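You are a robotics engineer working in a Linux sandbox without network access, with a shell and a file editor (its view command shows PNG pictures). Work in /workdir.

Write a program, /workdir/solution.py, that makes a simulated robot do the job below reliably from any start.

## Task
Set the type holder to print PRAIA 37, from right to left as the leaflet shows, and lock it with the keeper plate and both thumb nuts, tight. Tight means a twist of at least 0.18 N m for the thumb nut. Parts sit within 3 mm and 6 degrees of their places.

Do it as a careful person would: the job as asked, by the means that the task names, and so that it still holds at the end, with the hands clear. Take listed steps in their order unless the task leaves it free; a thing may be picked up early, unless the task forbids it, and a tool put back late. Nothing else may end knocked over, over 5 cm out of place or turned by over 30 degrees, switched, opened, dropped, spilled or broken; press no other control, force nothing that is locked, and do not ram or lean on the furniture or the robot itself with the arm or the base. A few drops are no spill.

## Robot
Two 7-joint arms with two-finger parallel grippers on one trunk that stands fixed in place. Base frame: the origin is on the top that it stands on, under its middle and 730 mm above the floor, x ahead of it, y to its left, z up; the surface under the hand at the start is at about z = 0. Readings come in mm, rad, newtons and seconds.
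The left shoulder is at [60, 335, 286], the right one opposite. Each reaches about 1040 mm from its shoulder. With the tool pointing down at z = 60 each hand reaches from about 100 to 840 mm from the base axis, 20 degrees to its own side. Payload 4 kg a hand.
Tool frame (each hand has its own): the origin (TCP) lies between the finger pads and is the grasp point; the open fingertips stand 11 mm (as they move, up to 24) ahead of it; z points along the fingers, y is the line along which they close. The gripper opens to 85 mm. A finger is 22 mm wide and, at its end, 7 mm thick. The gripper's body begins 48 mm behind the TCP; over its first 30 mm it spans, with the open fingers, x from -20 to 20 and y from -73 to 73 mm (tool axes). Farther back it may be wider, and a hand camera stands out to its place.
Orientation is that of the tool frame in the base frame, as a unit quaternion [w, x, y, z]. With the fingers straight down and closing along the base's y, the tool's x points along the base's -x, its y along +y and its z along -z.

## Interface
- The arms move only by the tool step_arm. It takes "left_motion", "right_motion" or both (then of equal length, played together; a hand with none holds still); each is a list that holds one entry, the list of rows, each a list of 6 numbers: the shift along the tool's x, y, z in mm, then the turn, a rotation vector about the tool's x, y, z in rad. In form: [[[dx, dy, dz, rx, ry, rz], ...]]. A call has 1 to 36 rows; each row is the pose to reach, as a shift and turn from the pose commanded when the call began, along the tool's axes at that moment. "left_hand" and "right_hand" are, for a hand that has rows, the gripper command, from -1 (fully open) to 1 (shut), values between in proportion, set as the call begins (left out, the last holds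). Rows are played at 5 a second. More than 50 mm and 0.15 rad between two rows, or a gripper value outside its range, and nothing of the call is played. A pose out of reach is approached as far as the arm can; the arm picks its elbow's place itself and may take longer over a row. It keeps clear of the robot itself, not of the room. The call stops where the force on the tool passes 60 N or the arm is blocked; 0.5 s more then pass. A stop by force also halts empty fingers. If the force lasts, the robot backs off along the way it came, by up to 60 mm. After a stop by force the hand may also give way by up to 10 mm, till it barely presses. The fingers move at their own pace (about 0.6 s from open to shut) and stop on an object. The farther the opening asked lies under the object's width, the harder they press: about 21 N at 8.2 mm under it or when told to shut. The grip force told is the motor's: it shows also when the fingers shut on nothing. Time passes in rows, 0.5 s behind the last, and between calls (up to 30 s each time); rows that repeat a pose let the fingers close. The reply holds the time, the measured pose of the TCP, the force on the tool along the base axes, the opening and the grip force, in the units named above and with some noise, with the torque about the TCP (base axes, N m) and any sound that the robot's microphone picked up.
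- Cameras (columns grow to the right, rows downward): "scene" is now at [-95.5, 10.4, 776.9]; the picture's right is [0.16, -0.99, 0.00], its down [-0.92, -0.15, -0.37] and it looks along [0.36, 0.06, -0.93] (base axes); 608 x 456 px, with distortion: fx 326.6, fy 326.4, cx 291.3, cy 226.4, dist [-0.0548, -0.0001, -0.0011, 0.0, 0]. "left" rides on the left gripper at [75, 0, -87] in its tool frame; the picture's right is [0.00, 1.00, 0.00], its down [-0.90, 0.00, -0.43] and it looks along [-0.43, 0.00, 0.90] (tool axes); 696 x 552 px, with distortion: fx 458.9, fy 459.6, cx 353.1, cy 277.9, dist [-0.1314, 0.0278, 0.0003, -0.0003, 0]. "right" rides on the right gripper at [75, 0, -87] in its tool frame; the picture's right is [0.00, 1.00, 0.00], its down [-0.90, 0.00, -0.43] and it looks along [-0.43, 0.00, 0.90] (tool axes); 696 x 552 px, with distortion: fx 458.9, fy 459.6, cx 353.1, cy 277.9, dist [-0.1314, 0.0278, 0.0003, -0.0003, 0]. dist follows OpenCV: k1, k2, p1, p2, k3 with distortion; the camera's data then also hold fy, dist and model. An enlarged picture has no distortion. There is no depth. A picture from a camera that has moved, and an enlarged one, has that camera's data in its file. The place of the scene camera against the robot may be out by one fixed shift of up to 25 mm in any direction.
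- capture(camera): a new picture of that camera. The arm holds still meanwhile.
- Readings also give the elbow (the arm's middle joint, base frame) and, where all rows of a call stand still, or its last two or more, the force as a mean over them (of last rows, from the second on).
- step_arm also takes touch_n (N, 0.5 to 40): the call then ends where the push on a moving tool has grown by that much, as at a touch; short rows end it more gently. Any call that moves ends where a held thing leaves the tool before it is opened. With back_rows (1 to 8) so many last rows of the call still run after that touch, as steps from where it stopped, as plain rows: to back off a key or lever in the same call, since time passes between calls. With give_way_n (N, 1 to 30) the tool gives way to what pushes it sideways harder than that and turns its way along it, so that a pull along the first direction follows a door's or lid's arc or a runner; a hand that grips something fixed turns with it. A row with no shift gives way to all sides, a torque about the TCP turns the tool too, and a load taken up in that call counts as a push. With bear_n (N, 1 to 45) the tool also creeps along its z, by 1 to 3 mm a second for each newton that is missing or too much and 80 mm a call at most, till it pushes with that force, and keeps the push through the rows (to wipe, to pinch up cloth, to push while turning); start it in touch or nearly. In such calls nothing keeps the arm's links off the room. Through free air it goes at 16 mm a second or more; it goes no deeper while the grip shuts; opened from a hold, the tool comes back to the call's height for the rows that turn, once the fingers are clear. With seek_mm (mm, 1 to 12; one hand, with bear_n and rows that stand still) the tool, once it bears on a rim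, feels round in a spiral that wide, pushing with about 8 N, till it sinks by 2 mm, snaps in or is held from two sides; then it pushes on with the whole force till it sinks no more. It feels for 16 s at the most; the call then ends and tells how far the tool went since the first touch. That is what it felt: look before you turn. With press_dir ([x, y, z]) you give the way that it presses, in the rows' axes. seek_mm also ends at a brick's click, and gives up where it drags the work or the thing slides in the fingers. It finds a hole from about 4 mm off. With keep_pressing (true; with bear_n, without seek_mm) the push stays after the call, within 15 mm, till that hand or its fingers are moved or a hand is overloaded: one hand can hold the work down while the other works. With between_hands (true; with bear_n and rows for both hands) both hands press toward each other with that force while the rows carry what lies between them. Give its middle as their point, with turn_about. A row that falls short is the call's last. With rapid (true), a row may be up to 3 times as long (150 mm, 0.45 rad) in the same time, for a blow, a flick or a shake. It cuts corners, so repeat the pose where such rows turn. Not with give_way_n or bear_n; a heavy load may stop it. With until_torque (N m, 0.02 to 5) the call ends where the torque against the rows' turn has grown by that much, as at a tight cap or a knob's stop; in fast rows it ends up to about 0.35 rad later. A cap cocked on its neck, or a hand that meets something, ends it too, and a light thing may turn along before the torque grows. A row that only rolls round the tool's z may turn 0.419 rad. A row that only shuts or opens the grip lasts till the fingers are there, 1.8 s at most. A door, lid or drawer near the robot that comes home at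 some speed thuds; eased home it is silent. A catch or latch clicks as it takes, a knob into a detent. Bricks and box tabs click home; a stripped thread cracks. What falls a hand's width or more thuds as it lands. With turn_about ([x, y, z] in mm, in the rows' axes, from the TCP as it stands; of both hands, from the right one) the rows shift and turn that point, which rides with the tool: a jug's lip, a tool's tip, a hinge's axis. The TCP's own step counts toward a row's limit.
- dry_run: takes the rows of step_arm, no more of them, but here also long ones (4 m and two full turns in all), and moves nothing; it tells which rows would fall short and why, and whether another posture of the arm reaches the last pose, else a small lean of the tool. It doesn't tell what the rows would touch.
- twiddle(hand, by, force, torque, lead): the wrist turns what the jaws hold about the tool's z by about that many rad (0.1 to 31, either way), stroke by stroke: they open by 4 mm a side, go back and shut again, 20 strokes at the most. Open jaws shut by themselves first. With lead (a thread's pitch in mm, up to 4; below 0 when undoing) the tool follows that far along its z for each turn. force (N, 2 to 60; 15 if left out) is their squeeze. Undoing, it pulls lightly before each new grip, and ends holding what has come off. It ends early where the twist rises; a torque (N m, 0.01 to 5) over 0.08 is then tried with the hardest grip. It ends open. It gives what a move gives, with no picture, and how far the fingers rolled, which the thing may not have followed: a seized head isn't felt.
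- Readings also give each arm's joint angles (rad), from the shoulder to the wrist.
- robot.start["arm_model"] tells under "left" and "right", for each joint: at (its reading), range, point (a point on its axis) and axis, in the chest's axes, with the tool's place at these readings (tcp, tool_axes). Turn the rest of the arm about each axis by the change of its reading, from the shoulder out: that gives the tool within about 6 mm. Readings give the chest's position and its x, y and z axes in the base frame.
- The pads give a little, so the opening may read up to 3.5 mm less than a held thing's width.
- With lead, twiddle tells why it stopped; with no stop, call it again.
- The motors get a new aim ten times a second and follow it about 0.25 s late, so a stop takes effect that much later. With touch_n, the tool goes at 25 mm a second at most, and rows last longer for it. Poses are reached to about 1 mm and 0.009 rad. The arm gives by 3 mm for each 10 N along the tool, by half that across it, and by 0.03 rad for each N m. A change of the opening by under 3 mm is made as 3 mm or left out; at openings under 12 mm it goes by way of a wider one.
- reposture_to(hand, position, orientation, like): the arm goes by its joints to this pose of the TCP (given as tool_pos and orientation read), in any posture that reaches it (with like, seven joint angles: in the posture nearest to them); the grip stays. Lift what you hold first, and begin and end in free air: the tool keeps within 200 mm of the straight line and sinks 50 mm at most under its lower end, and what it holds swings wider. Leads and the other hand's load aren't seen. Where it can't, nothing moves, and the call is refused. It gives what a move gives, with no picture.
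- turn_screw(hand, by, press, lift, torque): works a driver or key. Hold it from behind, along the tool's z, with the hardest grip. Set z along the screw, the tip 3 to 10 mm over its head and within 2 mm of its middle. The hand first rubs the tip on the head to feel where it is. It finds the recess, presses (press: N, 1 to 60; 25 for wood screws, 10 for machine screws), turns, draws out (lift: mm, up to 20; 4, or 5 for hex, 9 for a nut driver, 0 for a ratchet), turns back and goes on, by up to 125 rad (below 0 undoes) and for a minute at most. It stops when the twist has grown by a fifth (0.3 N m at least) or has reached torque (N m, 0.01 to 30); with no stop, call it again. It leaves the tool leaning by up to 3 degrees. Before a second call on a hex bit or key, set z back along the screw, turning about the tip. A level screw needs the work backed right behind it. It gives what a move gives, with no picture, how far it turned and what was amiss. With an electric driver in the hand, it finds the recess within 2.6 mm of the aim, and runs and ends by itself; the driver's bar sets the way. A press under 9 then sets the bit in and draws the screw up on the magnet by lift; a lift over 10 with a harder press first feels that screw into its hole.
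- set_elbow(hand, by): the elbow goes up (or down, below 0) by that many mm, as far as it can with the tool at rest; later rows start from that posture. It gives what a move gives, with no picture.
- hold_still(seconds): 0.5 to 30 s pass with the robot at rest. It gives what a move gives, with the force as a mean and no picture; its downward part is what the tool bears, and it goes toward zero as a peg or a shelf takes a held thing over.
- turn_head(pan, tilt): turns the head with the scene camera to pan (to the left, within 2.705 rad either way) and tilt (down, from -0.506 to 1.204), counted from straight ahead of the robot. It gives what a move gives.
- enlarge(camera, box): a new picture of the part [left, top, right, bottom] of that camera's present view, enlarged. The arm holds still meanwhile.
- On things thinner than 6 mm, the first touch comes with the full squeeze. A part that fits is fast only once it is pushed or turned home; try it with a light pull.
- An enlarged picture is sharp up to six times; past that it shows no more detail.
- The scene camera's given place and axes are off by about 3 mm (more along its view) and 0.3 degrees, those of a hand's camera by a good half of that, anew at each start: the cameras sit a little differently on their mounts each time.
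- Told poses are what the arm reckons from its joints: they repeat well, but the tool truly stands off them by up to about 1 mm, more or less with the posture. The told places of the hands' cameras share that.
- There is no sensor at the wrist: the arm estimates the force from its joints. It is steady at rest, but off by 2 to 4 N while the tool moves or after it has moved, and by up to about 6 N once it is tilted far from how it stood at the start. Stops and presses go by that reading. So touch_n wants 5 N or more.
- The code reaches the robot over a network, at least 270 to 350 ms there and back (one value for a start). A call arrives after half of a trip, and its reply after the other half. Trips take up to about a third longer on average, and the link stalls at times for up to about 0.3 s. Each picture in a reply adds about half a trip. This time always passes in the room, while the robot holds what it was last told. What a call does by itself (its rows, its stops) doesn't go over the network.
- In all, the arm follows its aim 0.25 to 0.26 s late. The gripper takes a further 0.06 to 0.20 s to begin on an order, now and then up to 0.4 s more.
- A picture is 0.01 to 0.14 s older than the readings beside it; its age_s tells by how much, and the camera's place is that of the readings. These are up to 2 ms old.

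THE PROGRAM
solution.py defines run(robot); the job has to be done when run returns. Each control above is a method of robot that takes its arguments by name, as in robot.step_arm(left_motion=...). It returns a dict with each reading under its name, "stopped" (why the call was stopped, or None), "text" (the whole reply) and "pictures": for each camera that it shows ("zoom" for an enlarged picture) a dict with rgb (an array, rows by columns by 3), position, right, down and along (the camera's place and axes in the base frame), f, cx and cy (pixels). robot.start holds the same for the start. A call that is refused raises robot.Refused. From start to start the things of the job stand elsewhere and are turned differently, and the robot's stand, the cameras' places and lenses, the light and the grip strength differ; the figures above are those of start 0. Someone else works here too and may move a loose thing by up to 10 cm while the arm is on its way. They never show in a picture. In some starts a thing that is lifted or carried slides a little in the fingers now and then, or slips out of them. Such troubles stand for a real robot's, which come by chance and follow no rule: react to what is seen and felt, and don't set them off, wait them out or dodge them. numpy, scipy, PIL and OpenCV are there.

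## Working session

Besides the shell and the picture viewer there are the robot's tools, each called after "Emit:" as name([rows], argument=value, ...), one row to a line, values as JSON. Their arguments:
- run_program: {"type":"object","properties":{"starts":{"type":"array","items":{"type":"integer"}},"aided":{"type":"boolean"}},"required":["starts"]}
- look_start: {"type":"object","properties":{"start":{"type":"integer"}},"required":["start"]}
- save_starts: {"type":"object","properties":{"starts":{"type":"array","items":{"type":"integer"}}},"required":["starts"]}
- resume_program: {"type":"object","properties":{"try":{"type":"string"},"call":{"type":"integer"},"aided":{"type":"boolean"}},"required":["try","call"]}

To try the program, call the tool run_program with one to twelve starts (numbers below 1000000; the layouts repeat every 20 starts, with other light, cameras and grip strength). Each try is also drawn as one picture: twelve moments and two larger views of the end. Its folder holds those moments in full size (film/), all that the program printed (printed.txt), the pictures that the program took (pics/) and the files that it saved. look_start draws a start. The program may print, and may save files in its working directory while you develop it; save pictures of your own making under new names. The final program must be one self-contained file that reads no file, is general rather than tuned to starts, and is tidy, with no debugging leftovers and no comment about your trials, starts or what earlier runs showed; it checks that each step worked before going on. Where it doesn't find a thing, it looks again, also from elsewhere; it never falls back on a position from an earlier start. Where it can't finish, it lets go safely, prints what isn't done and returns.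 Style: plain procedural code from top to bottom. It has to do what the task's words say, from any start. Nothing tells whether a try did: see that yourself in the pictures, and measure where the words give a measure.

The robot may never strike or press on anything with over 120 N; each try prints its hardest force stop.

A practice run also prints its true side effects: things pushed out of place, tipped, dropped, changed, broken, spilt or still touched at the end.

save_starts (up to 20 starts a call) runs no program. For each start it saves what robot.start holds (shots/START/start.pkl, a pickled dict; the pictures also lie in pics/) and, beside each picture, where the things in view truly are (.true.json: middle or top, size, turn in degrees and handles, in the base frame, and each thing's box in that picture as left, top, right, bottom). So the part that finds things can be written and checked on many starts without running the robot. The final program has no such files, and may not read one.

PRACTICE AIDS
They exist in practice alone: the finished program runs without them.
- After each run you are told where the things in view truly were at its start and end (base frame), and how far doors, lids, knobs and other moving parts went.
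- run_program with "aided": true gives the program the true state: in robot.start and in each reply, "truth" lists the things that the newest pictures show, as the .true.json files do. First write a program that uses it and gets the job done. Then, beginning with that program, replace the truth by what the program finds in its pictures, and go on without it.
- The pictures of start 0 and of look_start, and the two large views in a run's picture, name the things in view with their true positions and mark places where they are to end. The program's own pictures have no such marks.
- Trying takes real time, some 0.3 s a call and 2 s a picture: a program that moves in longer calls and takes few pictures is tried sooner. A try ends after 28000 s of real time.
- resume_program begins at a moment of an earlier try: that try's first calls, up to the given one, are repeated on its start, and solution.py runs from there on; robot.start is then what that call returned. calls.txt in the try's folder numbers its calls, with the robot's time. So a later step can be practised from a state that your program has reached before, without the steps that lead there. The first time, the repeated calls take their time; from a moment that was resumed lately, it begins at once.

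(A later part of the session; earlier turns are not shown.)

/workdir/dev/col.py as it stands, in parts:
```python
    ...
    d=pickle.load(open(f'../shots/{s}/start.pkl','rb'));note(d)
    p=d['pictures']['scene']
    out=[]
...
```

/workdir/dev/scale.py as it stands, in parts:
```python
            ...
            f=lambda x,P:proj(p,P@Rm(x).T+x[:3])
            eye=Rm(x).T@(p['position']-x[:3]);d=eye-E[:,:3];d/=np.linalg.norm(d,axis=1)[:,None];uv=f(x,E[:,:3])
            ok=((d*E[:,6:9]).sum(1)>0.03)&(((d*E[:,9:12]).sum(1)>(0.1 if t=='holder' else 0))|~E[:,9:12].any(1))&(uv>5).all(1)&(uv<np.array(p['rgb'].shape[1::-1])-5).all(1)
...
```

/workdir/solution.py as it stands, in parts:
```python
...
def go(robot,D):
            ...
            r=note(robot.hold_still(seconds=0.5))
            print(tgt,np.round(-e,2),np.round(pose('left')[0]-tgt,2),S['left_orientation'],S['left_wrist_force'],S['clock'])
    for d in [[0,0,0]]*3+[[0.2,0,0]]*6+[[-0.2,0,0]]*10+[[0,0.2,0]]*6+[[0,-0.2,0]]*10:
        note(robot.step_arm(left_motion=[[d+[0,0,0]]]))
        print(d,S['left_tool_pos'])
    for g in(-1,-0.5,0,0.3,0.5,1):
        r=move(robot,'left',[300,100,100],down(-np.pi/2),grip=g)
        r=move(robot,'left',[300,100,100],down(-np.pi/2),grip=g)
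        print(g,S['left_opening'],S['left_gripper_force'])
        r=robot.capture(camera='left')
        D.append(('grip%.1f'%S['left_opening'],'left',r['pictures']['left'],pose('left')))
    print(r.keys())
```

View /workdir/dev/a.png

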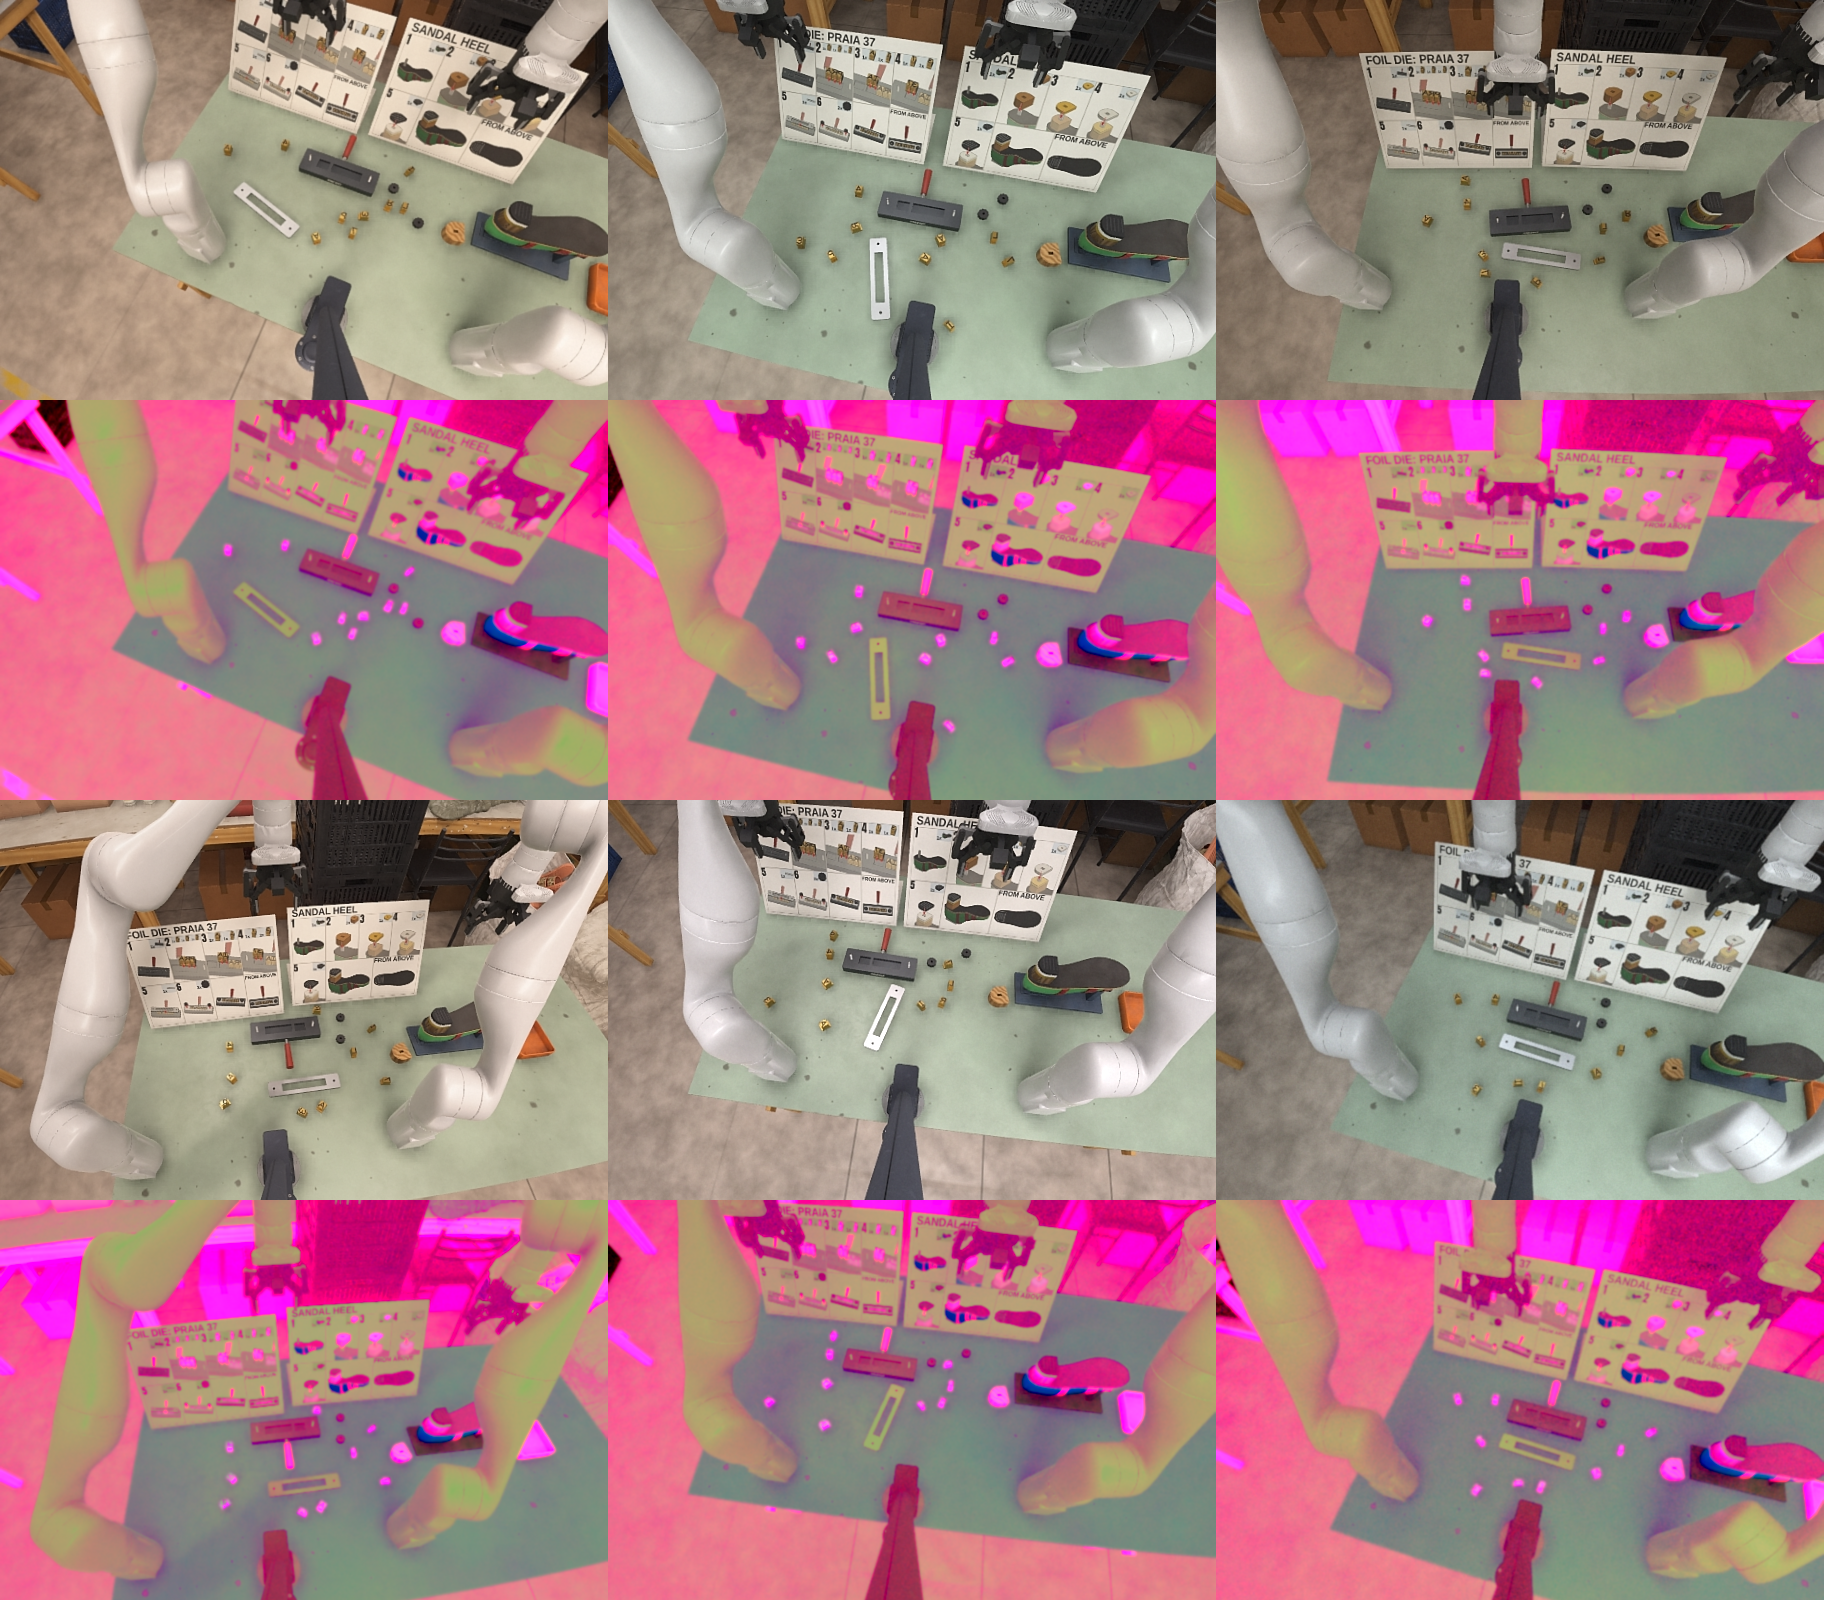

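```bash
cd /workdir/dev; df -h /workdir | tail -1; mkdir -p src; cat > src/1_parts.py <<'E'
"""Set the type holder to PRAIA 37 and lock it with the keeper plate and both thumb nuts.

The head camera maps the table. The hand cameras, calibrated on the holder, measure each part
before it is gripped, again in the fingers and once more in its place.
Lengths are in mm and angles in rad; poses are 4 x 4 matrices in the base frame.
"""
from functools import cache
from itertools import product

import cv2
import numpy as np
from numpy.linalg import inv, norm
from scipy.optimize import least_squares
from scipy.spatial import cKDTree
from scipy.spatial.transform import Rotation

# ---------------------------------------------------------------------------------------------
# The parts. Each has its origin under its middle. The holder's x runs to the right as seen from
# its front and its y toward the handle; a slug's y points to the top of its mirrored glyph.
# ---------------------------------------------------------------------------------------------

POCKETS = (("PRAIA", -20.95, 60.65), ("37", -60.65, -29.45))  # text, left end, right end
HOLDER_X, HOLDER_Y, HOLDER_TOP = 105.0, 34.0, 22.0
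POCKET_Y, POCKET_FLOOR = 13.35, 14.0
STUD_X, STUD_TOP, PITCH = 84.0, 46.0, 1.0
PLATE_X, PLATE_Y, PLATE_TOP = 99.0, 21.0, 8.0
WINDOW_X, WINDOW_Y = 61.4, 10.55
NUT_RADIUS, NUT_LOBE, NUT_COLLAR, NUT_TOP = 13.4, 0.6, 4.0, 16.0
FOOT_Y, FOOT_TOP, BODY_Y, FACE_TOP, GLYPH_TOP = 13.0, 7.9, 10.0, 24.4, 25.6
BEVEL_WIDTH, BEVEL_HEIGHT, STROKE = 0.8, 1.2, 2.62
WIDTHS = {"P": 15.0, "R": 16.5, "A": 18.0, "I": 12.0, "3": 15.8, "7": 14.2, "4": 17.0, "L": 13.5}
GLYPHS = {
    "P": [[(4.9, -7.25), (4.9, 7.25), (-1.96, 7.25), (-4.9, 5.36), (-4.9, 1.16), (-1.96, -0.73),
           (4.9, -0.73)]],
    "R": [[(5.65, -7.25), (5.65, 7.25), (-1.7, 7.25), (-4.75, 5.36), (-4.75, 1.74), (-1.7, 0),
           (5.65, 0)], [(0, 0), (-5.65, -7.25)]],
    "A": [[(-6.4, -7.25), (0, 7.25), (6.4, -7.25)], [(-4.4, -2.9), (4.4, -2.9)]],
    "I": [[(-3.4, 7.25), (3.4, 7.25)], [(0, 7.25), (0, -7.25)], [(-3.4, -7.25), (3.4, -7.25)]],
    "3": [[(5.3, 5.5), (2.65, 7.25), (-2.12, 7.25), (-4.77, 5.22), (-4.77, 2.32), (-2.12, 0.44),
           (1.6, 0.44)],
          [(-2.12, 0.44), (-5.3, -1.74), (-5.3, -5.22), (-2.33, -7.25), (2.65, -7.25), (5.3, -5.5)]],
    "7": [[(4.5, 7.25), (-4.5, 7.25), (1.8, -7.25)]],
    "4": [[(-2.9, -7.25), (-2.9, 7.25), (5.9, -2.9), (-5.9, -2.9)]],
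    "L": [[(4.15, 7.25), (4.15, -7.25), (-4.15, -7.25)]],
}
TWIST = 0.3  # N m; the job asks for at least 0.18

# ---------------------------------------------------------------------------------------------
# The robot
# ---------------------------------------------------------------------------------------------

SIDES = {"left": 1, "right": -1}
SHOULDER = np.array([60.0, 330.0, 286.0])
TOOL_LENGTH = 310.0  # from the wrist joint to the TCP
WRIST_REACH = (252.0, 715.0)  # from the shoulder
ROLL_OFFSET, ROLL_LIMIT = 0.5, 2.6
UP = np.array([0.0, 0.0, 1.0])
ANY = np.zeros(3)
DOWN = np.diag([1.0, -1.0, -1.0, 1.0])


# ---------------------------------------------------------------------------------------------
# Geometry
# ---------------------------------------------------------------------------------------------

def rigid(position, rotvec):
    pose = np.eye(4)
    pose[:3, :3] = cv2.Rodrigues(np.array(rotvec, float))[0]
    pose[:3, 3] = position
    return pose


def frame(x=0.0, y=0.0, z=0.0, yaw=0.0):
    return rigid((x, y, z), (0, 0, yaw))


def rotvec_of(pose):
    return Rotation.from_matrix(pose[:3, :3]).as_rotvec()


def yaw_of(pose):
    return np.arctan2(pose[1, 0], pose[0, 0])


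def tilt_of(pose):
    return np.arccos(np.clip(pose[2, 2], -1, 1))


def levelled(pose):
    return frame(*pose[:3, 3], yaw_of(pose))


def wrap(angle, period=2 * np.pi):
    return (angle + period / 2) % period - period / 2


def apply(pose, points):
    return np.asarray(points, float) @ pose[:3, :3].T + pose[:3, 3]


def apart(a, b):
    return norm(a[:2, 3] - b[:2, 3])


def fill(boxes, step):
    """Points that fill the boxes, each given by its low and high corner."""
    grids = [np.meshgrid(*(np.linspace(a, b, int(np.ceil(abs(b - a) / step)) + 1)
                           for a, b in zip(low, high))) for low, high in boxes]
    return np.vstack([np.stack(grid, -1).reshape(-1, 3) for grid in grids])


def boxes_of(name):
    """Boxes that enclose a part."""
    if name == "holder":
        return [((-HOLDER_X, -HOLDER_Y, 0), (HOLDER_X, HOLDER_Y, HOLDER_TOP)),
                ((-9, HOLDER_Y, 0), (9, 125, 21)),
                *(((x - 3, -3, HOLDER_TOP), (x + 3, 3, STUD_TOP)) for x in (-STUD_X, STUD_X))]
    if name == "plate":
        return [((-PLATE_X, -PLATE_Y, 0), (PLATE_X, PLATE_Y, PLATE_TOP))]
    if name == "nut":
        return [((-x, -y, 0), (x, y, NUT_TOP)) for x, y in ((13.5, 5), (10, 10), (5, 13.5))]
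    x = WIDTHS[name] / 2
    return [((-x, -BODY_Y, 0), (x, BODY_Y, GLYPH_TOP)), ((-x, -FOOT_Y, 0), (x, FOOT_Y, FOOT_TOP))]


@cache
def points_of(name):
    return fill(boxes_of(name), 4.0)


def fingertip(opening):
    """How far the fingertips stand ahead of the TCP."""
    return np.sqrt(57.15 ** 2 - (opening / 2 - 5) ** 2) - 32.5


def finger_boxes(opening):
    """Boxes in the tool frame that enclose the fingers, from the tips to the knuckles."""
    y, tip = opening / 2, fingertip(opening)
    boxes = [((-11, y, tip - 14), (11, y + 8, tip)), ((-12, y, tip - 36), (12, y + 15, tip - 14)),
             ((-18, y, tip - 56), (18, y + 30, tip - 36))]
    return boxes + [((a[0], -b[1], a[2]), (b[0], -a[1], b[2])) for a, b in boxes]


@cache
def hand_points(opening):
    """Points in the tool frame over the fingers, the gripper's body, the camera and the wrist."""
    body = [((-20, -66, -78), (20, 66, -40)), ((-38, -42, -145), (38, 42, -78)),
            ((55, -22, -115), (98, 22, -78)), ((-46, -46, -330), (46, 46, -145)),
            ((46, -48, -190), (80, 48, -140))]
    return np.vstack([fill(finger_boxes(opening), 8.0), fill(body, 30.0)])


E
cat > src/2_vision.py <<'E'
# ---------------------------------------------------------------------------------------------
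# Edge models. A row holds a point on an edge, the edge's direction, the normals of two faces that
# must be turned to the camera, and whether it gets brighter (1) or darker (-1) past the first.
# ---------------------------------------------------------------------------------------------

def edge(a, b, face, other=ANY, contrast=0, count=10, trim=0.08):
    along = np.linspace(trim, 1 - trim, count)[:, None]
    rest = np.r_[(b - a) / norm(b - a), face, other, contrast]
    return np.c_[a + (b - a) * along, np.tile(rest, (count, 1))]


def ring(centre, radius, contrast, count, lobe=0.0):
    t = np.arange(count) * 2 * np.pi / count + np.array([[0], [1e-4]])
    r = radius + lobe * np.cos(10 * t)
    here, ahead = np.stack([r * np.cos(t), r * np.sin(t), 0 * t], -1) + centre
    tangent = (ahead - here) / norm(ahead - here, axis=1)[:, None]
    return np.c_[here, tangent, np.tile(np.r_[UP, ANY, contrast], (count, 1))]


def sides(x0, x1, y, z):
    """Start, end and outward normal of each side of a level rectangle."""
    corners = np.array([[x0, -y, z], [x1, -y, z], [x1, y, z], [x0, y, z]], float)
    return [(a, b, np.cross(b - a, UP) / norm(b - a))
            for a, b in zip(corners, np.roll(corners, -1, 0))]


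def strokes(name):
    return [(np.r_[a, 0.0], np.r_[b, 0.0]) for line in GLYPHS[name] for a, b in zip(line, line[1:])]


def glyph_distance(name, points):
    """How far points lie outside the glyph, seen from above."""
    flat = points * [1, 1, 0]
    nearest = [a + np.clip((flat - a) @ (b - a) / norm(b - a) ** 2, 0, 1)[:, None] * (b - a)
               for a, b in strokes(name)]
    return norm(flat - nearest, axis=2).min(0) - STROKE / 2


@cache
def glyph_edges(name):
    rows = []
    for a, b in strokes(name) + [stroke[::-1] for stroke in strokes(name)]:
        out = np.cross(b - a, UP) / norm(b - a)
        for z, wall in ((GLYPH_TOP, -out), (FACE_TOP, out)):
            offset = out * STROKE / 2 + UP * z
            rows.append(edge(a + offset, b + offset, UP, wall, 1, int(1.3 * norm(b - a)) + 2))
    rows = np.vstack(rows)
    return rows[glyph_distance(name, rows[:, :3] + 0.5 * np.cross(rows[:, 3:6], UP)) > 0.49]


@cache
def edges_of(name):
    if name == "holder":
        rows = [edge(a, b, UP, count=50) for a, b, _ in sides(-HOLDER_X, HOLDER_X, HOLDER_Y, HOLDER_TOP)]
        rows += [edge(a, b, UP, -out, 1, 16) for _, left, right in POCKETS
                 for a, b, out in sides(left, right, POCKET_Y, HOLDER_TOP)]
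        rows += [ring((x, 0, STUD_TOP), 2.0, 0, 10) for x in (-STUD_X, STUD_X)]
    elif name == "plate":
        rows = [edge(a, b, UP, count=int(norm(b - a) / 5) + 12, trim=6 / norm(b - a))
                for a, b, _ in sides(-PLATE_X, PLATE_X, PLATE_Y, PLATE_TOP)]
        rows += [edge(a, b, UP, count=24) for a, b, _ in sides(-WINDOW_X, WINDOW_X, WINDOW_Y, PLATE_TOP)]
        rows += [ring((x, 0, PLATE_TOP), 3.42, 1, 20) for x in (-STUD_X, STUD_X)]
    elif name == "nut":
        rows = [ring((0, 0, NUT_TOP), 3.35, 1, 40), ring((0, 0, NUT_TOP), NUT_RADIUS, 0, 120, NUT_LOBE)]
    else:
        x, shoulder = WIDTHS[name] / 2, FACE_TOP - BEVEL_HEIGHT
        rows = [glyph_edges(name)]
        rows += [edge(a, b, UP, out + 0.2 * UP) for a, b, out
                 in sides(BEVEL_WIDTH - x, x - BEVEL_WIDTH, BODY_Y - BEVEL_WIDTH, FACE_TOP)]
        for a, b, out in sides(-x, x, BODY_Y, shoulder):
            drop = UP * (shoulder - FOOT_TOP)
            rows += [edge(a, b, UP, out + 0.3 * UP), edge(a - drop, a, out, count=8),
                     edge(b - drop, b, out, np.cross(out, UP), count=8)]
        for a, b, out in sides(-x, x, FOOT_Y, 0):
            rows.append(edge(a + UP * BEVEL_HEIGHT, b + UP * BEVEL_HEIGHT, out, count=16))
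            if abs(out[1]) > 0.5:
                rows.append(edge(a + UP * FOOT_TOP, b + UP * FOOT_TOP, UP))
    return np.vstack(rows)


# ---------------------------------------------------------------------------------------------
# Pictures
# ---------------------------------------------------------------------------------------------

def picture(w, camera, raw):
    """A picture with its camera's corrected pose and, for a hand camera, the tool's pose."""
    axes = np.c_[raw["right"], raw["down"], raw["along"]]
    told = rigid(raw["position"], rotvec_of(axes))
    pic = {"camera": camera, "told": told, "pose": told @ w["correction"][camera],
           "rgb": cv2.GaussianBlur(np.asarray(raw["rgb"], np.float32), (0, 0), 0.8),
           "f": np.array([raw["f"], raw.get("fy", raw["f"])]), "c": np.array([raw["cx"], raw["cy"]]),
           "dist": raw.get("dist", np.zeros(5)), "covers": []}
    if camera in SIDES:
        w["mounts"][camera].append(inv(tool_pose(w, camera)) @ told)
        mount = np.mean(w["mounts"][camera], 0)
        pic["tool"] = told @ inv(rigid(mount[:3, 3], rotvec_of(mount)))
        boxes = finger_boxes(w["now"][camera + "_opening"]) + [((-20, -75, -140), (20, 75, -32))]
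        pic["covers"] = [(pic["tool"], box) for box in boxes]
    return pic


def capture(w, camera):
    return picture(w, camera, w["robot"].capture(camera=camera)["pictures"][camera])


def enlarge(w, pic, point, radius):
    """An enlarged picture of what lies within radius of a point, from where pic was taken."""
    size = np.array(pic["rgb"].shape[1::-1])
    half = np.clip(radius * pic["f"][0] / norm(point - pic["pose"][:3, 3]) / size[1], 0.08, 0.45) * size
    middle = np.clip(project(pic, [point])[0], half, size - half)
    box = [int(v) for v in np.r_[middle - half, middle + half]]
    return picture(w, pic["camera"], w["robot"].enlarge(camera=pic["camera"], box=box)["pictures"]["zoom"])


def project(pic, points):
    local = apply(inv(pic["pose"]), points)
    x, y = np.clip(local[:, :2] / np.maximum(local[:, 2:], 1.0), -1.5, 1.5).T
    k1, k2, p1, p2, k3 = pic["dist"]
    r2 = x * x + y * y
    gain = 1 + r2 * (k1 + r2 * (k2 + r2 * k3))
    return np.c_[x * gain + 2 * p1 * x * y + p2 * (r2 + 2 * x * x),
                 y * gain + 2 * p2 * x * y + p1 * (r2 + 2 * y * y)] * pic["f"] + pic["c"]


def in_view(pic, points, margin=4):
    pixels = project(pic, points)
    return ((pixels > margin) & (pixels < np.array(pic["rgb"].shape[1::-1]) - margin)).all(1)


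def sample(image, pixels):
    return cv2.remap(image, pixels.astype(np.float32), None, cv2.INTER_LINEAR,
                     borderMode=cv2.BORDER_REPLICATE)


def plane_grid(half_x, half_y, cell):
    x, y = np.meshgrid(*(np.arange(-int(h / cell), int(h / cell) + 1) * cell for h in (half_x, half_y)))
    return np.stack([x, y, 0 * x], -1)


def rectify(pic, plane, half, cell):
    """The picture laid out on the xy plane of a pose: columns along its x, rows along its y."""
    grid = plane_grid(half, half, cell)
    blur = 0.4 * cell * pic["f"][0] / norm(plane[:3, 3] - pic["pose"][:3, 3])
    pixels = project(pic, apply(plane, grid.reshape(-1, 3))).reshape(*grid.shape[:2], 2)
    return sample(cv2.GaussianBlur(pic["rgb"], (0, 0), blur), pixels)


def tones(rgb):
    """Brightness, redness and yellowness, on a log scale so that the light only shifts them."""
    r, g, b = np.moveaxis(np.log(rgb + 8), -1, 0)
    return np.stack([(r + g) / 2, r - g, (r + g) / 2 - b], -1)


def table_tone(pic):
    """The tones of the table, which is the greenest of the large bright areas in view."""
    values = tones(pic["rgb"][::4, ::4]).reshape(-1, 3)
    values = values[values[:, 0] > np.percentile(values[:, 0], 80) - 0.6]
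    return np.median(values[values[:, 1] < np.percentile(values[:, 1], 8) + 0.04], 0)


# ---------------------------------------------------------------------------------------------
# Finding a part: a template search in the plane of its top, then a fit of its edges
# ---------------------------------------------------------------------------------------------

def search_plan(name):
    """Height of the plane that is searched, its cell size and the turns that are tried."""
    height, cell, period, step = {"holder": (HOLDER_TOP - 2, 2.5, 360, 3), "plate": (PLATE_TOP, 2.0, 180, 2),
                                  "nut": (NUT_TOP, 0.5, 36, 4)}.get(name, (FACE_TOP + 0.6, 0.4, 360, 5))
    return height, cell, np.radians(np.arange(-period / 2, period / 2, step))


@cache
def template(name):
    half = {"holder": (115, 130), "plate": (107, 29), "nut": (17, 17)}.get(name) or (WIDTHS[name] / 2, 9.7)
    grid = plane_grid(*half, search_plan(name)[1])
    x, y = np.abs(grid[..., 0]), grid[..., 1]
    if name == "holder":
        handle = (x < 9) & (y > 50) & (y < 125)
        layers = [(x < HOLDER_X) & (abs(y) < HOLDER_Y) | handle, 2.0 * handle]
    elif name == "plate":
        solid = (x < PLATE_X) & (abs(y) < PLATE_Y) & ((x > WINDOW_X) | (abs(y) > WINDOW_Y))
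        layers = [solid & (np.hypot(x - STUD_X, y) > 3.4)]
    elif name == "nut":
        r = np.hypot(x, y)
        layers = [1.0 * (r > NUT_RADIUS + NUT_LOBE * np.cos(10 * np.arctan2(y, x))) + 1.5 * (r > 3.35)]
    else:
        layers = [np.clip(glyph_distance(name, grid.reshape(-1, 3)).reshape(x.shape) * 2.5 + 0.2, 0, 1)]
    return cv2.GaussianBlur(np.dstack(layers).astype(np.float32), (0, 0), 0.7)


def layers_for(name, pic, view):
    """What in a rectified view is compared with the part's template."""
    if name not in ("holder", "plate"):
        return np.log(view[..., 0] + 20)
    bright, red, yellow = np.moveaxis(tones(view) - table_tone(pic), -1, 0)
    foreign = np.clip((red - 0.02) / 0.05, 0, 1)
    if name == "holder":
        return np.dstack([foreign, 2 * np.clip((red - 0.4) / 0.3, 0, 1)])
    return foreign * np.clip((bright + 0.45) / 0.3, 0, 1) * np.clip((0.2 - yellow) / 0.15, 0, 1)


def search(pic, names, guess, radius, turns=None):
    """The best template match near the guess for each name, as (score, name, pose), best first."""
    height, cell, all_turns = search_plan(names[0])
    margin = int(radius / cell)
    half = radius * 1.42 + max(norm(template(name).shape[:2]) for name in names) * cell / 2 + 2 * cell
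    view = layers_for(names[0], pic, rectify(pic, guess @ frame(z=height), half, cell))
    view = (view + np.random.default_rng(0).normal(0, 0.02, view.shape)).astype(np.float32)
    mid = view.shape[0] // 2
    best = {name: (-1.0, name, guess) for name in names}
    for turn in all_turns if turns is None else turns:
        turned = cv2.warpAffine(view, cv2.getRotationMatrix2D((mid, mid), np.degrees(turn), 1), view.shape[:2])
        for name in names:
            rows, cols = np.array(template(name).shape[:2]) // 2 + margin
            window = turned[mid - rows:mid + rows + 1, mid - cols:mid + cols + 1]
            _, score, _, at = cv2.minMaxLoc(cv2.matchTemplate(window, template(name), cv2.TM_CCOEFF_NORMED))
            if score > best[name][0]:
                best[name] = score, name, guess @ frame(yaw=turn) @ frame(*(np.array(at) - margin) * cell)
    return sorted(best.values(), key=lambda found: -found[0])


def behind(points, eye, box, grow):
    """Which points a box hides from the eye."""
    rays = eye - points + 1e-9
    a, b = (np.array(box[0]) - grow - points) / rays, (np.array(box[1]) + grow - points) / rays
    return np.maximum(np.minimum(a, b).max(1), 0) < np.minimum(np.maximum(a, b).min(1), 1)


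def visible_edges(pic, name, rows, pose, covers):
    eye = apply(inv(pose), pic["pose"][:3, 3])
    rays = (eye - rows[:, :3]) / norm(eye - rows[:, :3], axis=1)[:, None]
    keep = ((rays * rows[:, 6:9]).sum(1) > 0.03) & ((rays * rows[:, 9:12]).sum(1) >= 0)
    keep &= in_view(pic, apply(pose, rows[:, :3]))
    if name in GLYPHS:
        low, high = boxes_of(name)[0]
        keep &= ~behind(rows[:, :3], eye, (low, (*high[:2], FACE_TOP - BEVEL_HEIGHT)), -0.1)
    for place, box in pic["covers"] + list(covers):
        local = inv(place) @ pose
        keep &= ~behind(apply(local, rows[:, :3]), apply(local, eye), box, 0.3)
    return rows[keep]


def edge_offsets(pic, pixels, normals, contrast, reach):
    """How far along its normal the strongest edge lies from each pixel, and how strong it is."""
    steps = np.arange(-np.ceil(reach) - 1, np.ceil(reach) + 1.1, 0.5)
    lines = pixels[:, None] + normals[:, None] * steps[:, None]
    profile = sum(sample(pic["rgb"], lines + normals[:, None, ::-1] * [s, -s]) for s in (-1.5, 0, 1.5)) / 3
    slope = profile[:, 2:] - profile[:, :-2]
    size = norm(slope, axis=2) * np.where(slope.sum(2) * contrast[:, None] < 0, 0.1, 1)
    before, here, after, steps = size[:, :-2], size[:, 1:-1], size[:, 2:], steps[2:-2]
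    peaks = np.where((here >= before) & (here > after), here, 0)
    at = np.arange(len(pixels)), np.argmax(np.sqrt(peaks) * np.exp(-0.5 * (steps / reach) ** 2), 1)
    between = (before[at] - after[at]) / (before[at] - 2 * here[at] + after[at] - 1e-6)
    return steps[at[1]] + 0.25 * np.clip(between, -1, 1), peaks[at]


def fit_edges(pic, name, guess, spread, reach, covers=()):
    """Fit a part's edges to a picture; gives the pose and the share of the edges that was found.

    spread is how far the guess may be out in x, y, z and about them; reach how far edges are sought.
    """
    pivot = guess @ frame(z=search_plan(name)[0])

    def moved(change):
        return pivot @ rigid(change[:3], change[3:]) @ inv(pivot) @ guess

    scale = pic["f"][0] / norm(pivot[:3, 3] - pic["pose"][:3, 3])
    prior, change = np.diag(1 / np.square(spread)), np.zeros(6)
    for turn, pixel_reach in enumerate(np.geomspace(max(reach * scale, 2.5), 2.0, 12)):
        pose = moved(change)
        rows = glyph_edges(name) if name in GLYPHS and turn < 5 else edges_of(name)
        rows = visible_edges(pic, name, rows, pose, covers)
        if len(rows) < 25:
            return guess, 0.0
        pixels = project(pic, apply(pose, rows[:, :3]))
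        tangents = project(pic, apply(pose, rows[:, :3] + 0.01 * rows[:, 3:6])) - pixels
        normals = tangents[:, ::-1] * [-1, 1] / (norm(tangents, axis=1)[:, None] + 1e-12)
        offsets, strength = edge_offsets(pic, pixels, normals, rows[:, 12], pixel_reach)
        weights = np.minimum(strength / 10, 1) ** 2 / (1 + (offsets / (0.45 * pixel_reach)) ** 2) ** 2
        slopes = np.array([((project(pic, apply(moved(change + step), rows[:, :3])) - pixels) * normals).sum(1)
                           for step in 1e-5 * np.eye(6)]) / 1e-5
        change += np.linalg.solve((slopes * weights) @ slopes.T + prior,
                                  slopes @ (weights * offsets) - prior @ change)
    return moved(change), np.mean((abs(offsets) < 0.8) & (strength > 3))


def measure(pic, name, guess, radius, spread, turns=None, covers=()):
    """The pose of a part that lies within radius of the guess, or None where it isn't there."""
    rivals = tuple(GLYPHS) if name in GLYPHS and turns is None else (name,)
    score, found, pose = search(pic, rivals, guess, radius, turns)[0]
    pose, share = fit_edges(pic, found, pose, spread, 3 * search_plan(name)[1], covers)
    log(f"   measure {name}: {found} score {score:.2f} share {share:.2f} {show(pose)} from guess {show(inv(guess) @ pose)}")  #DBG
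    return pose if found == name and score > 0.5 and share > 0.55 else None


E
cat > vt.py <<'E'
import glob,json,pickle,time
exec(''.join(open(f).read() for f in sorted(glob.glob('/workdir/dev/src/[1-9]*.py'))))
exec(open('/workdir/dev/src/dbg.py').read())
def loadraw(f):
    p=json.load(open(f+'.json'))
    p={k:(np.array(v) if isinstance(v,list) else v) for k,v in p.items()}
    p['rgb']=cv2.imread(f+'.png')[:,:,::-1].copy();return p
def mk(raw,corr=np.eye(4)): return picture({'correction':{'scene':corr}},'scene',raw)
def draw(pic,name,pose,im=None):
    if im is None: im=pic['rgb'][:,:,::-1].astype(np.uint8).copy()
    for u in project(pic,apply(pose,visible_edges(pic,name,edges_of(name),pose,())[:,:3])): cv2.circle(im,tuple(int(x*16) for x in u),16,(255,0,0),-1,cv2.LINE_AA,4)
    return im
NM={'letter p slug':'P','letter r slug':'R','letter a slug':'A','letter i slug':'I','figure three slug':'3','figure seven slug':'7','figure four slug':'4','letter l slug':'L','thumb nut':'nut','keeper plate':'plate','type holder':'holder'}
def truth(s):
    out=[]
    for t in json.load(open(f'/workdir/shots/{s%20}/pics/000_scene.true.json'))['things']:
        if t['name'] in NM:
            T=frame(*t['centre'][:2],0,np.radians(t['yaw']))
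            out.append((NM[t['name']],T@frame(y=-45.5) if 'holder' in t['name'] else T))
    return out
E
cat > src/dbg.py <<'E'
def show(T):
    r=np.degrees(rotvec_of(inv(frame(yaw=yaw_of(T)))@T))
    return f"[{T[0,3]:.2f} {T[1,3]:.2f} {T[2,3]:.2f} | {r[0]:.1f} {r[1]:.1f} {np.degrees(yaw_of(T)):.2f}]"
def log(*a):
    print(*a)
E
cat > t1.py <<'E'
from vt import *
D=pickle.load(open('../runs/005_start0/D.pkl','rb'))
T=dict(truth(0)[::-1]);T['4']=frame(400,165);T['L']=frame(340,-195)
t0=time.time()
for i,(t,h,raw,_) in enumerate(D):
    if t=='scene':
        measure(mk(raw),'holder',frame(300,0),300,(5,5,15,.005,.005,.1));print(time.time()-t0)
        measure(mk(raw),'plate',frame(300,0),300,(5,5,15,.005,.005,.1));print(time.time()-t0);continue
    if (t in('holder','plate'))!=('dist' in raw) or (t in GLYPHS and i%3==1): continue
    measure(mk(raw),t,frame(*T[t][:2,3],-1.5),30 if 'dist' in raw else 8,(3,3,1.5,.005,.005,.1))
print(time.time()-t0)
E
python3 t1.py | sed 's/from guess.*//'
```

```text
/dev/vda        252G  1.9G   80G   3% /
   measure holder: holder score 0.86 share 0.96 [387.23 -6.33 15.12 | 0.1 0.0 -87.07] 
0.7834672927856445
   measure plate: plate score 0.88 share 1.00 [195.38 14.80 16.30 | -0.0 -0.0 22.12] 
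1.030304193496704
   measure holder: holder score 0.78 share 0.96 [383.80 -0.49 -2.05 | -0.0 -0.2 -86.76] 
   measure holder: holder score 0.73 share 1.00 [383.70 -1.65 -2.00 | 0.0 -0.2 -86.72] 
   measure holder: holder score 0.77 share 0.97 [385.35 -1.47 -1.82 | -0.0 0.1 -86.69] 
   measure holder: holder score 0.80 share 0.99 [385.45 -0.11 -1.88 | -0.1 0.0 -86.72] 
   measure R: R score 0.94 share 0.91 [300.84 -129.65 -1.48 | 0.1 0.1 174.14] 
   measure R: R score 0.95 share 0.99 [299.51 -128.16 -1.43 | 0.2 -0.1 174.12] 
   measure A: A score 0.94 share 0.95 [295.48 -186.48 -1.55 | 0.1 0.1 139.94] 
   measure A: A score 0.93 share 0.98 [296.07 -184.54 -1.45 | 0.0 -0.0 139.93] 
   measure L: L score 0.93 share 0.46 [340.70 -194.79 1.76 | 0.1 -0.5 -89.90] 
   measure L: L score 0.93 share 0.98 [338.07 -194.92 -1.73 | -0.1 -0.2 -89.90] 
   measure nut: nut score 0.80 share 0.96 [440.77 -165.38 -1.90 | -0.1 0.1 7.08] 
   measure nut: nut score 0.92 share 0.96 [442.37 -167.24 -1.96 | 0.0 -0.0 7.10] 
   measure nut: nut score 0.90 share 0.96 [442.84 -165.26 -2.08 | 0.0 0.1 7.12] 
   measure nut: nut score 0.47 share 0.96 [442.86 -168.05 -0.69 | -0.0 -0.1 7.16] 
   measure plate: plate score 0.91 share 1.00 [193.05 19.24 -1.85 | -0.0 -0.1 22.28] 
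   measure plate: plate score 0.97 share 1.00 [194.24 19.72 -1.88 | -0.1 -0.0 22.34] 
   measure plate: plate score 0.92 share 0.98 [194.12 21.04 -2.11 | -0.0 0.2 22.33] 
   measure P: P score 0.92 share 0.99 [170.10 150.86 -1.46 | 0.1 0.0 -176.79] 
   measure P: P score 0.89 share 0.98 [168.50 151.09 -1.41 | 0.2 -0.1 -176.81] 
   measure 3: 3 score 0.93 share 0.99 [319.64 242.29 -1.46 | -0.1 -0.0 0.77] 
   measure 3: 3 score 0.90 share 0.96 [319.68 244.32 -1.47 | -0.0 0.1 0.79] 
   measure 7: 7 score 0.93 share 0.98 [271.87 236.30 -1.42 | 0.0 0.1 172.36] 
   measure 7: 7 score 0.92 share 0.97 [269.92 236.59 -1.89 | 0.2 -0.0 172.32] 
   measure 4: 4 score 0.95 share 0.89 [399.71 163.95 -1.36 | 0.1 -0.1 -89.87] 
   measure 4: 4 score 0.90 share 0.76 [399.45 165.74 -0.15 | 0.5 -0.1 -89.81] 
4.803286075592041
```

```bash
cd /workdir/dev; python3 - <<'E'
s=open('src/2_vision.py').read()
s=s.replace("""        weights = np.minimum(strength / 10, 1) ** 2 / (1 + (offsets / (0.45 * pixel_reach)) ** 2) ** 2
""","""        weights = np.minimum(strength / 10, 1) ** 2 / (1 + (offsets / (0.45 * pixel_reach)) ** 2) ** 2
        weights *= (2 / pixel_reach) ** 3
""").replace("3 * search_plan(name)[1], covers","2 * search_plan(name)[1], covers")
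s=s.replace("""    size = norm(slope, axis=2) * np.where(slope.sum(2) * contrast[:, None] < 0, 0.1, 1)
""","""    size = np.where(contrast[:, None], 1.5 * np.maximum(slope[..., 0], 0), norm(slope, axis=2))
""").replace("and whether it gets brighter (1) or darker (-1) past the first","and whether the picture is known to get brighter past the first")
open('src/2_vision.py','w').write(s)
E
python3 t1.py | sed 's/from guess.*//' | grep -v 'holder\|plate\|nut'; cat > t2.py <<'E'
from vt import *
D=pickle.load(open('../runs/006_start0/D.pkl','rb'))
for i,(t,h,raw,_) in enumerate(D):
    if t=='R': measure(mk(raw),t,frame(300,-128,-1.5),8,(3,3,3,.005,.005,.1))
ims=[]
for t,h,raw,po in D:
    if t in('grip85.3','grip42.4','grip21.3'):
        pic=mk(raw);T=np.eye(4);T[:3,:3]=po[1];T[:3,3]=po[0];im=raw['rgb'][:,:,::-1].copy()
        for lo,hi in finger_boxes(float(t[4:])):
            c=np.array(list(product(*zip(lo,hi))));u=project(pic,apply(T,c)).astype(int)
            for a in range(8):
                for b in(1,2,4):
                    if a&b==0: cv2.line(im,tuple(u[a].tolist()),tuple(u[a|b].tolist()),(0,255,255),1)
        ims.append(im[270:])
cv2.imwrite('a.png',np.vstack(ims))
E
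python3 t2.py | sed 's/from guess.*//'
```

```text
0.7894887924194336
1.0240485668182373
   measure R: R score 0.94 share 0.92 [300.84 -129.66 -1.49 | 0.1 0.1 174.14] 
   measure R: R score 0.95 share 0.99 [299.51 -128.16 -1.44 | 0.2 -0.1 174.12] 
   measure A: A score 0.94 share 0.96 [295.48 -186.48 -1.55 | 0.0 0.1 139.94] 
   measure A: A score 0.93 share 0.98 [296.07 -184.54 -1.46 | 0.0 -0.0 139.94] 
   measure L: L score 0.93 share 0.98 [339.47 -196.18 -1.50 | 0.1 -0.1 -89.87] 
   measure L: L score 0.93 share 0.98 [338.07 -194.92 -1.74 | -0.1 -0.2 -89.90] 
   measure P: P score 0.92 share 0.99 [170.11 150.85 -1.48 | 0.1 0.0 -176.79] 
   measure P: P score 0.89 share 0.97 [168.50 151.09 -1.43 | 0.2 -0.0 -176.81] 
   measure 3: 3 score 0.93 share 0.99 [319.64 242.29 -1.47 | -0.1 -0.0 0.77] 
   measure 3: 3 score 0.90 share 0.96 [319.68 244.32 -1.48 | -0.0 0.1 0.79] 
   measure 7: 7 score 0.93 share 0.98 [271.87 236.29 -1.45 | 0.0 0.1 172.35] 
   measure 7: 7 score 0.92 share 0.94 [269.92 236.59 -1.89 | 0.2 -0.0 172.32] 
   measure 4: 4 score 0.95 share 0.89 [399.71 163.95 -1.36 | 0.1 -0.1 -89.87] 
   measure 4: 4 score 0.90 share 0.72 [399.49 165.75 -0.32 | 0.3 -0.2 -89.82] 
4.785245418548584
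   measure R: R score 0.92 share 1.00 [299.79 -129.14 -1.82 | 0.1 0.1 174.07] 
   measure R: R score 0.87 share 0.96 [299.65 -129.27 -1.79 | 0.1 -0.0 174.12] 
   measure R: R score 0.91 share 0.95 [300.00 -129.23 -1.29 | 0.1 0.1 173.91] 
   measure R: R score 0.90 share 1.00 [299.85 -129.43 -1.52 | 0.1 0.0 174.11] 
   measure R: R score 0.89 share 0.86 [300.05 -129.65 -2.34 | 0.1 0.1 174.04] 
   measure R: R score 0.91 share 1.00 [299.86 -129.90 -1.78 | 0.2 0.0 174.09] 
```

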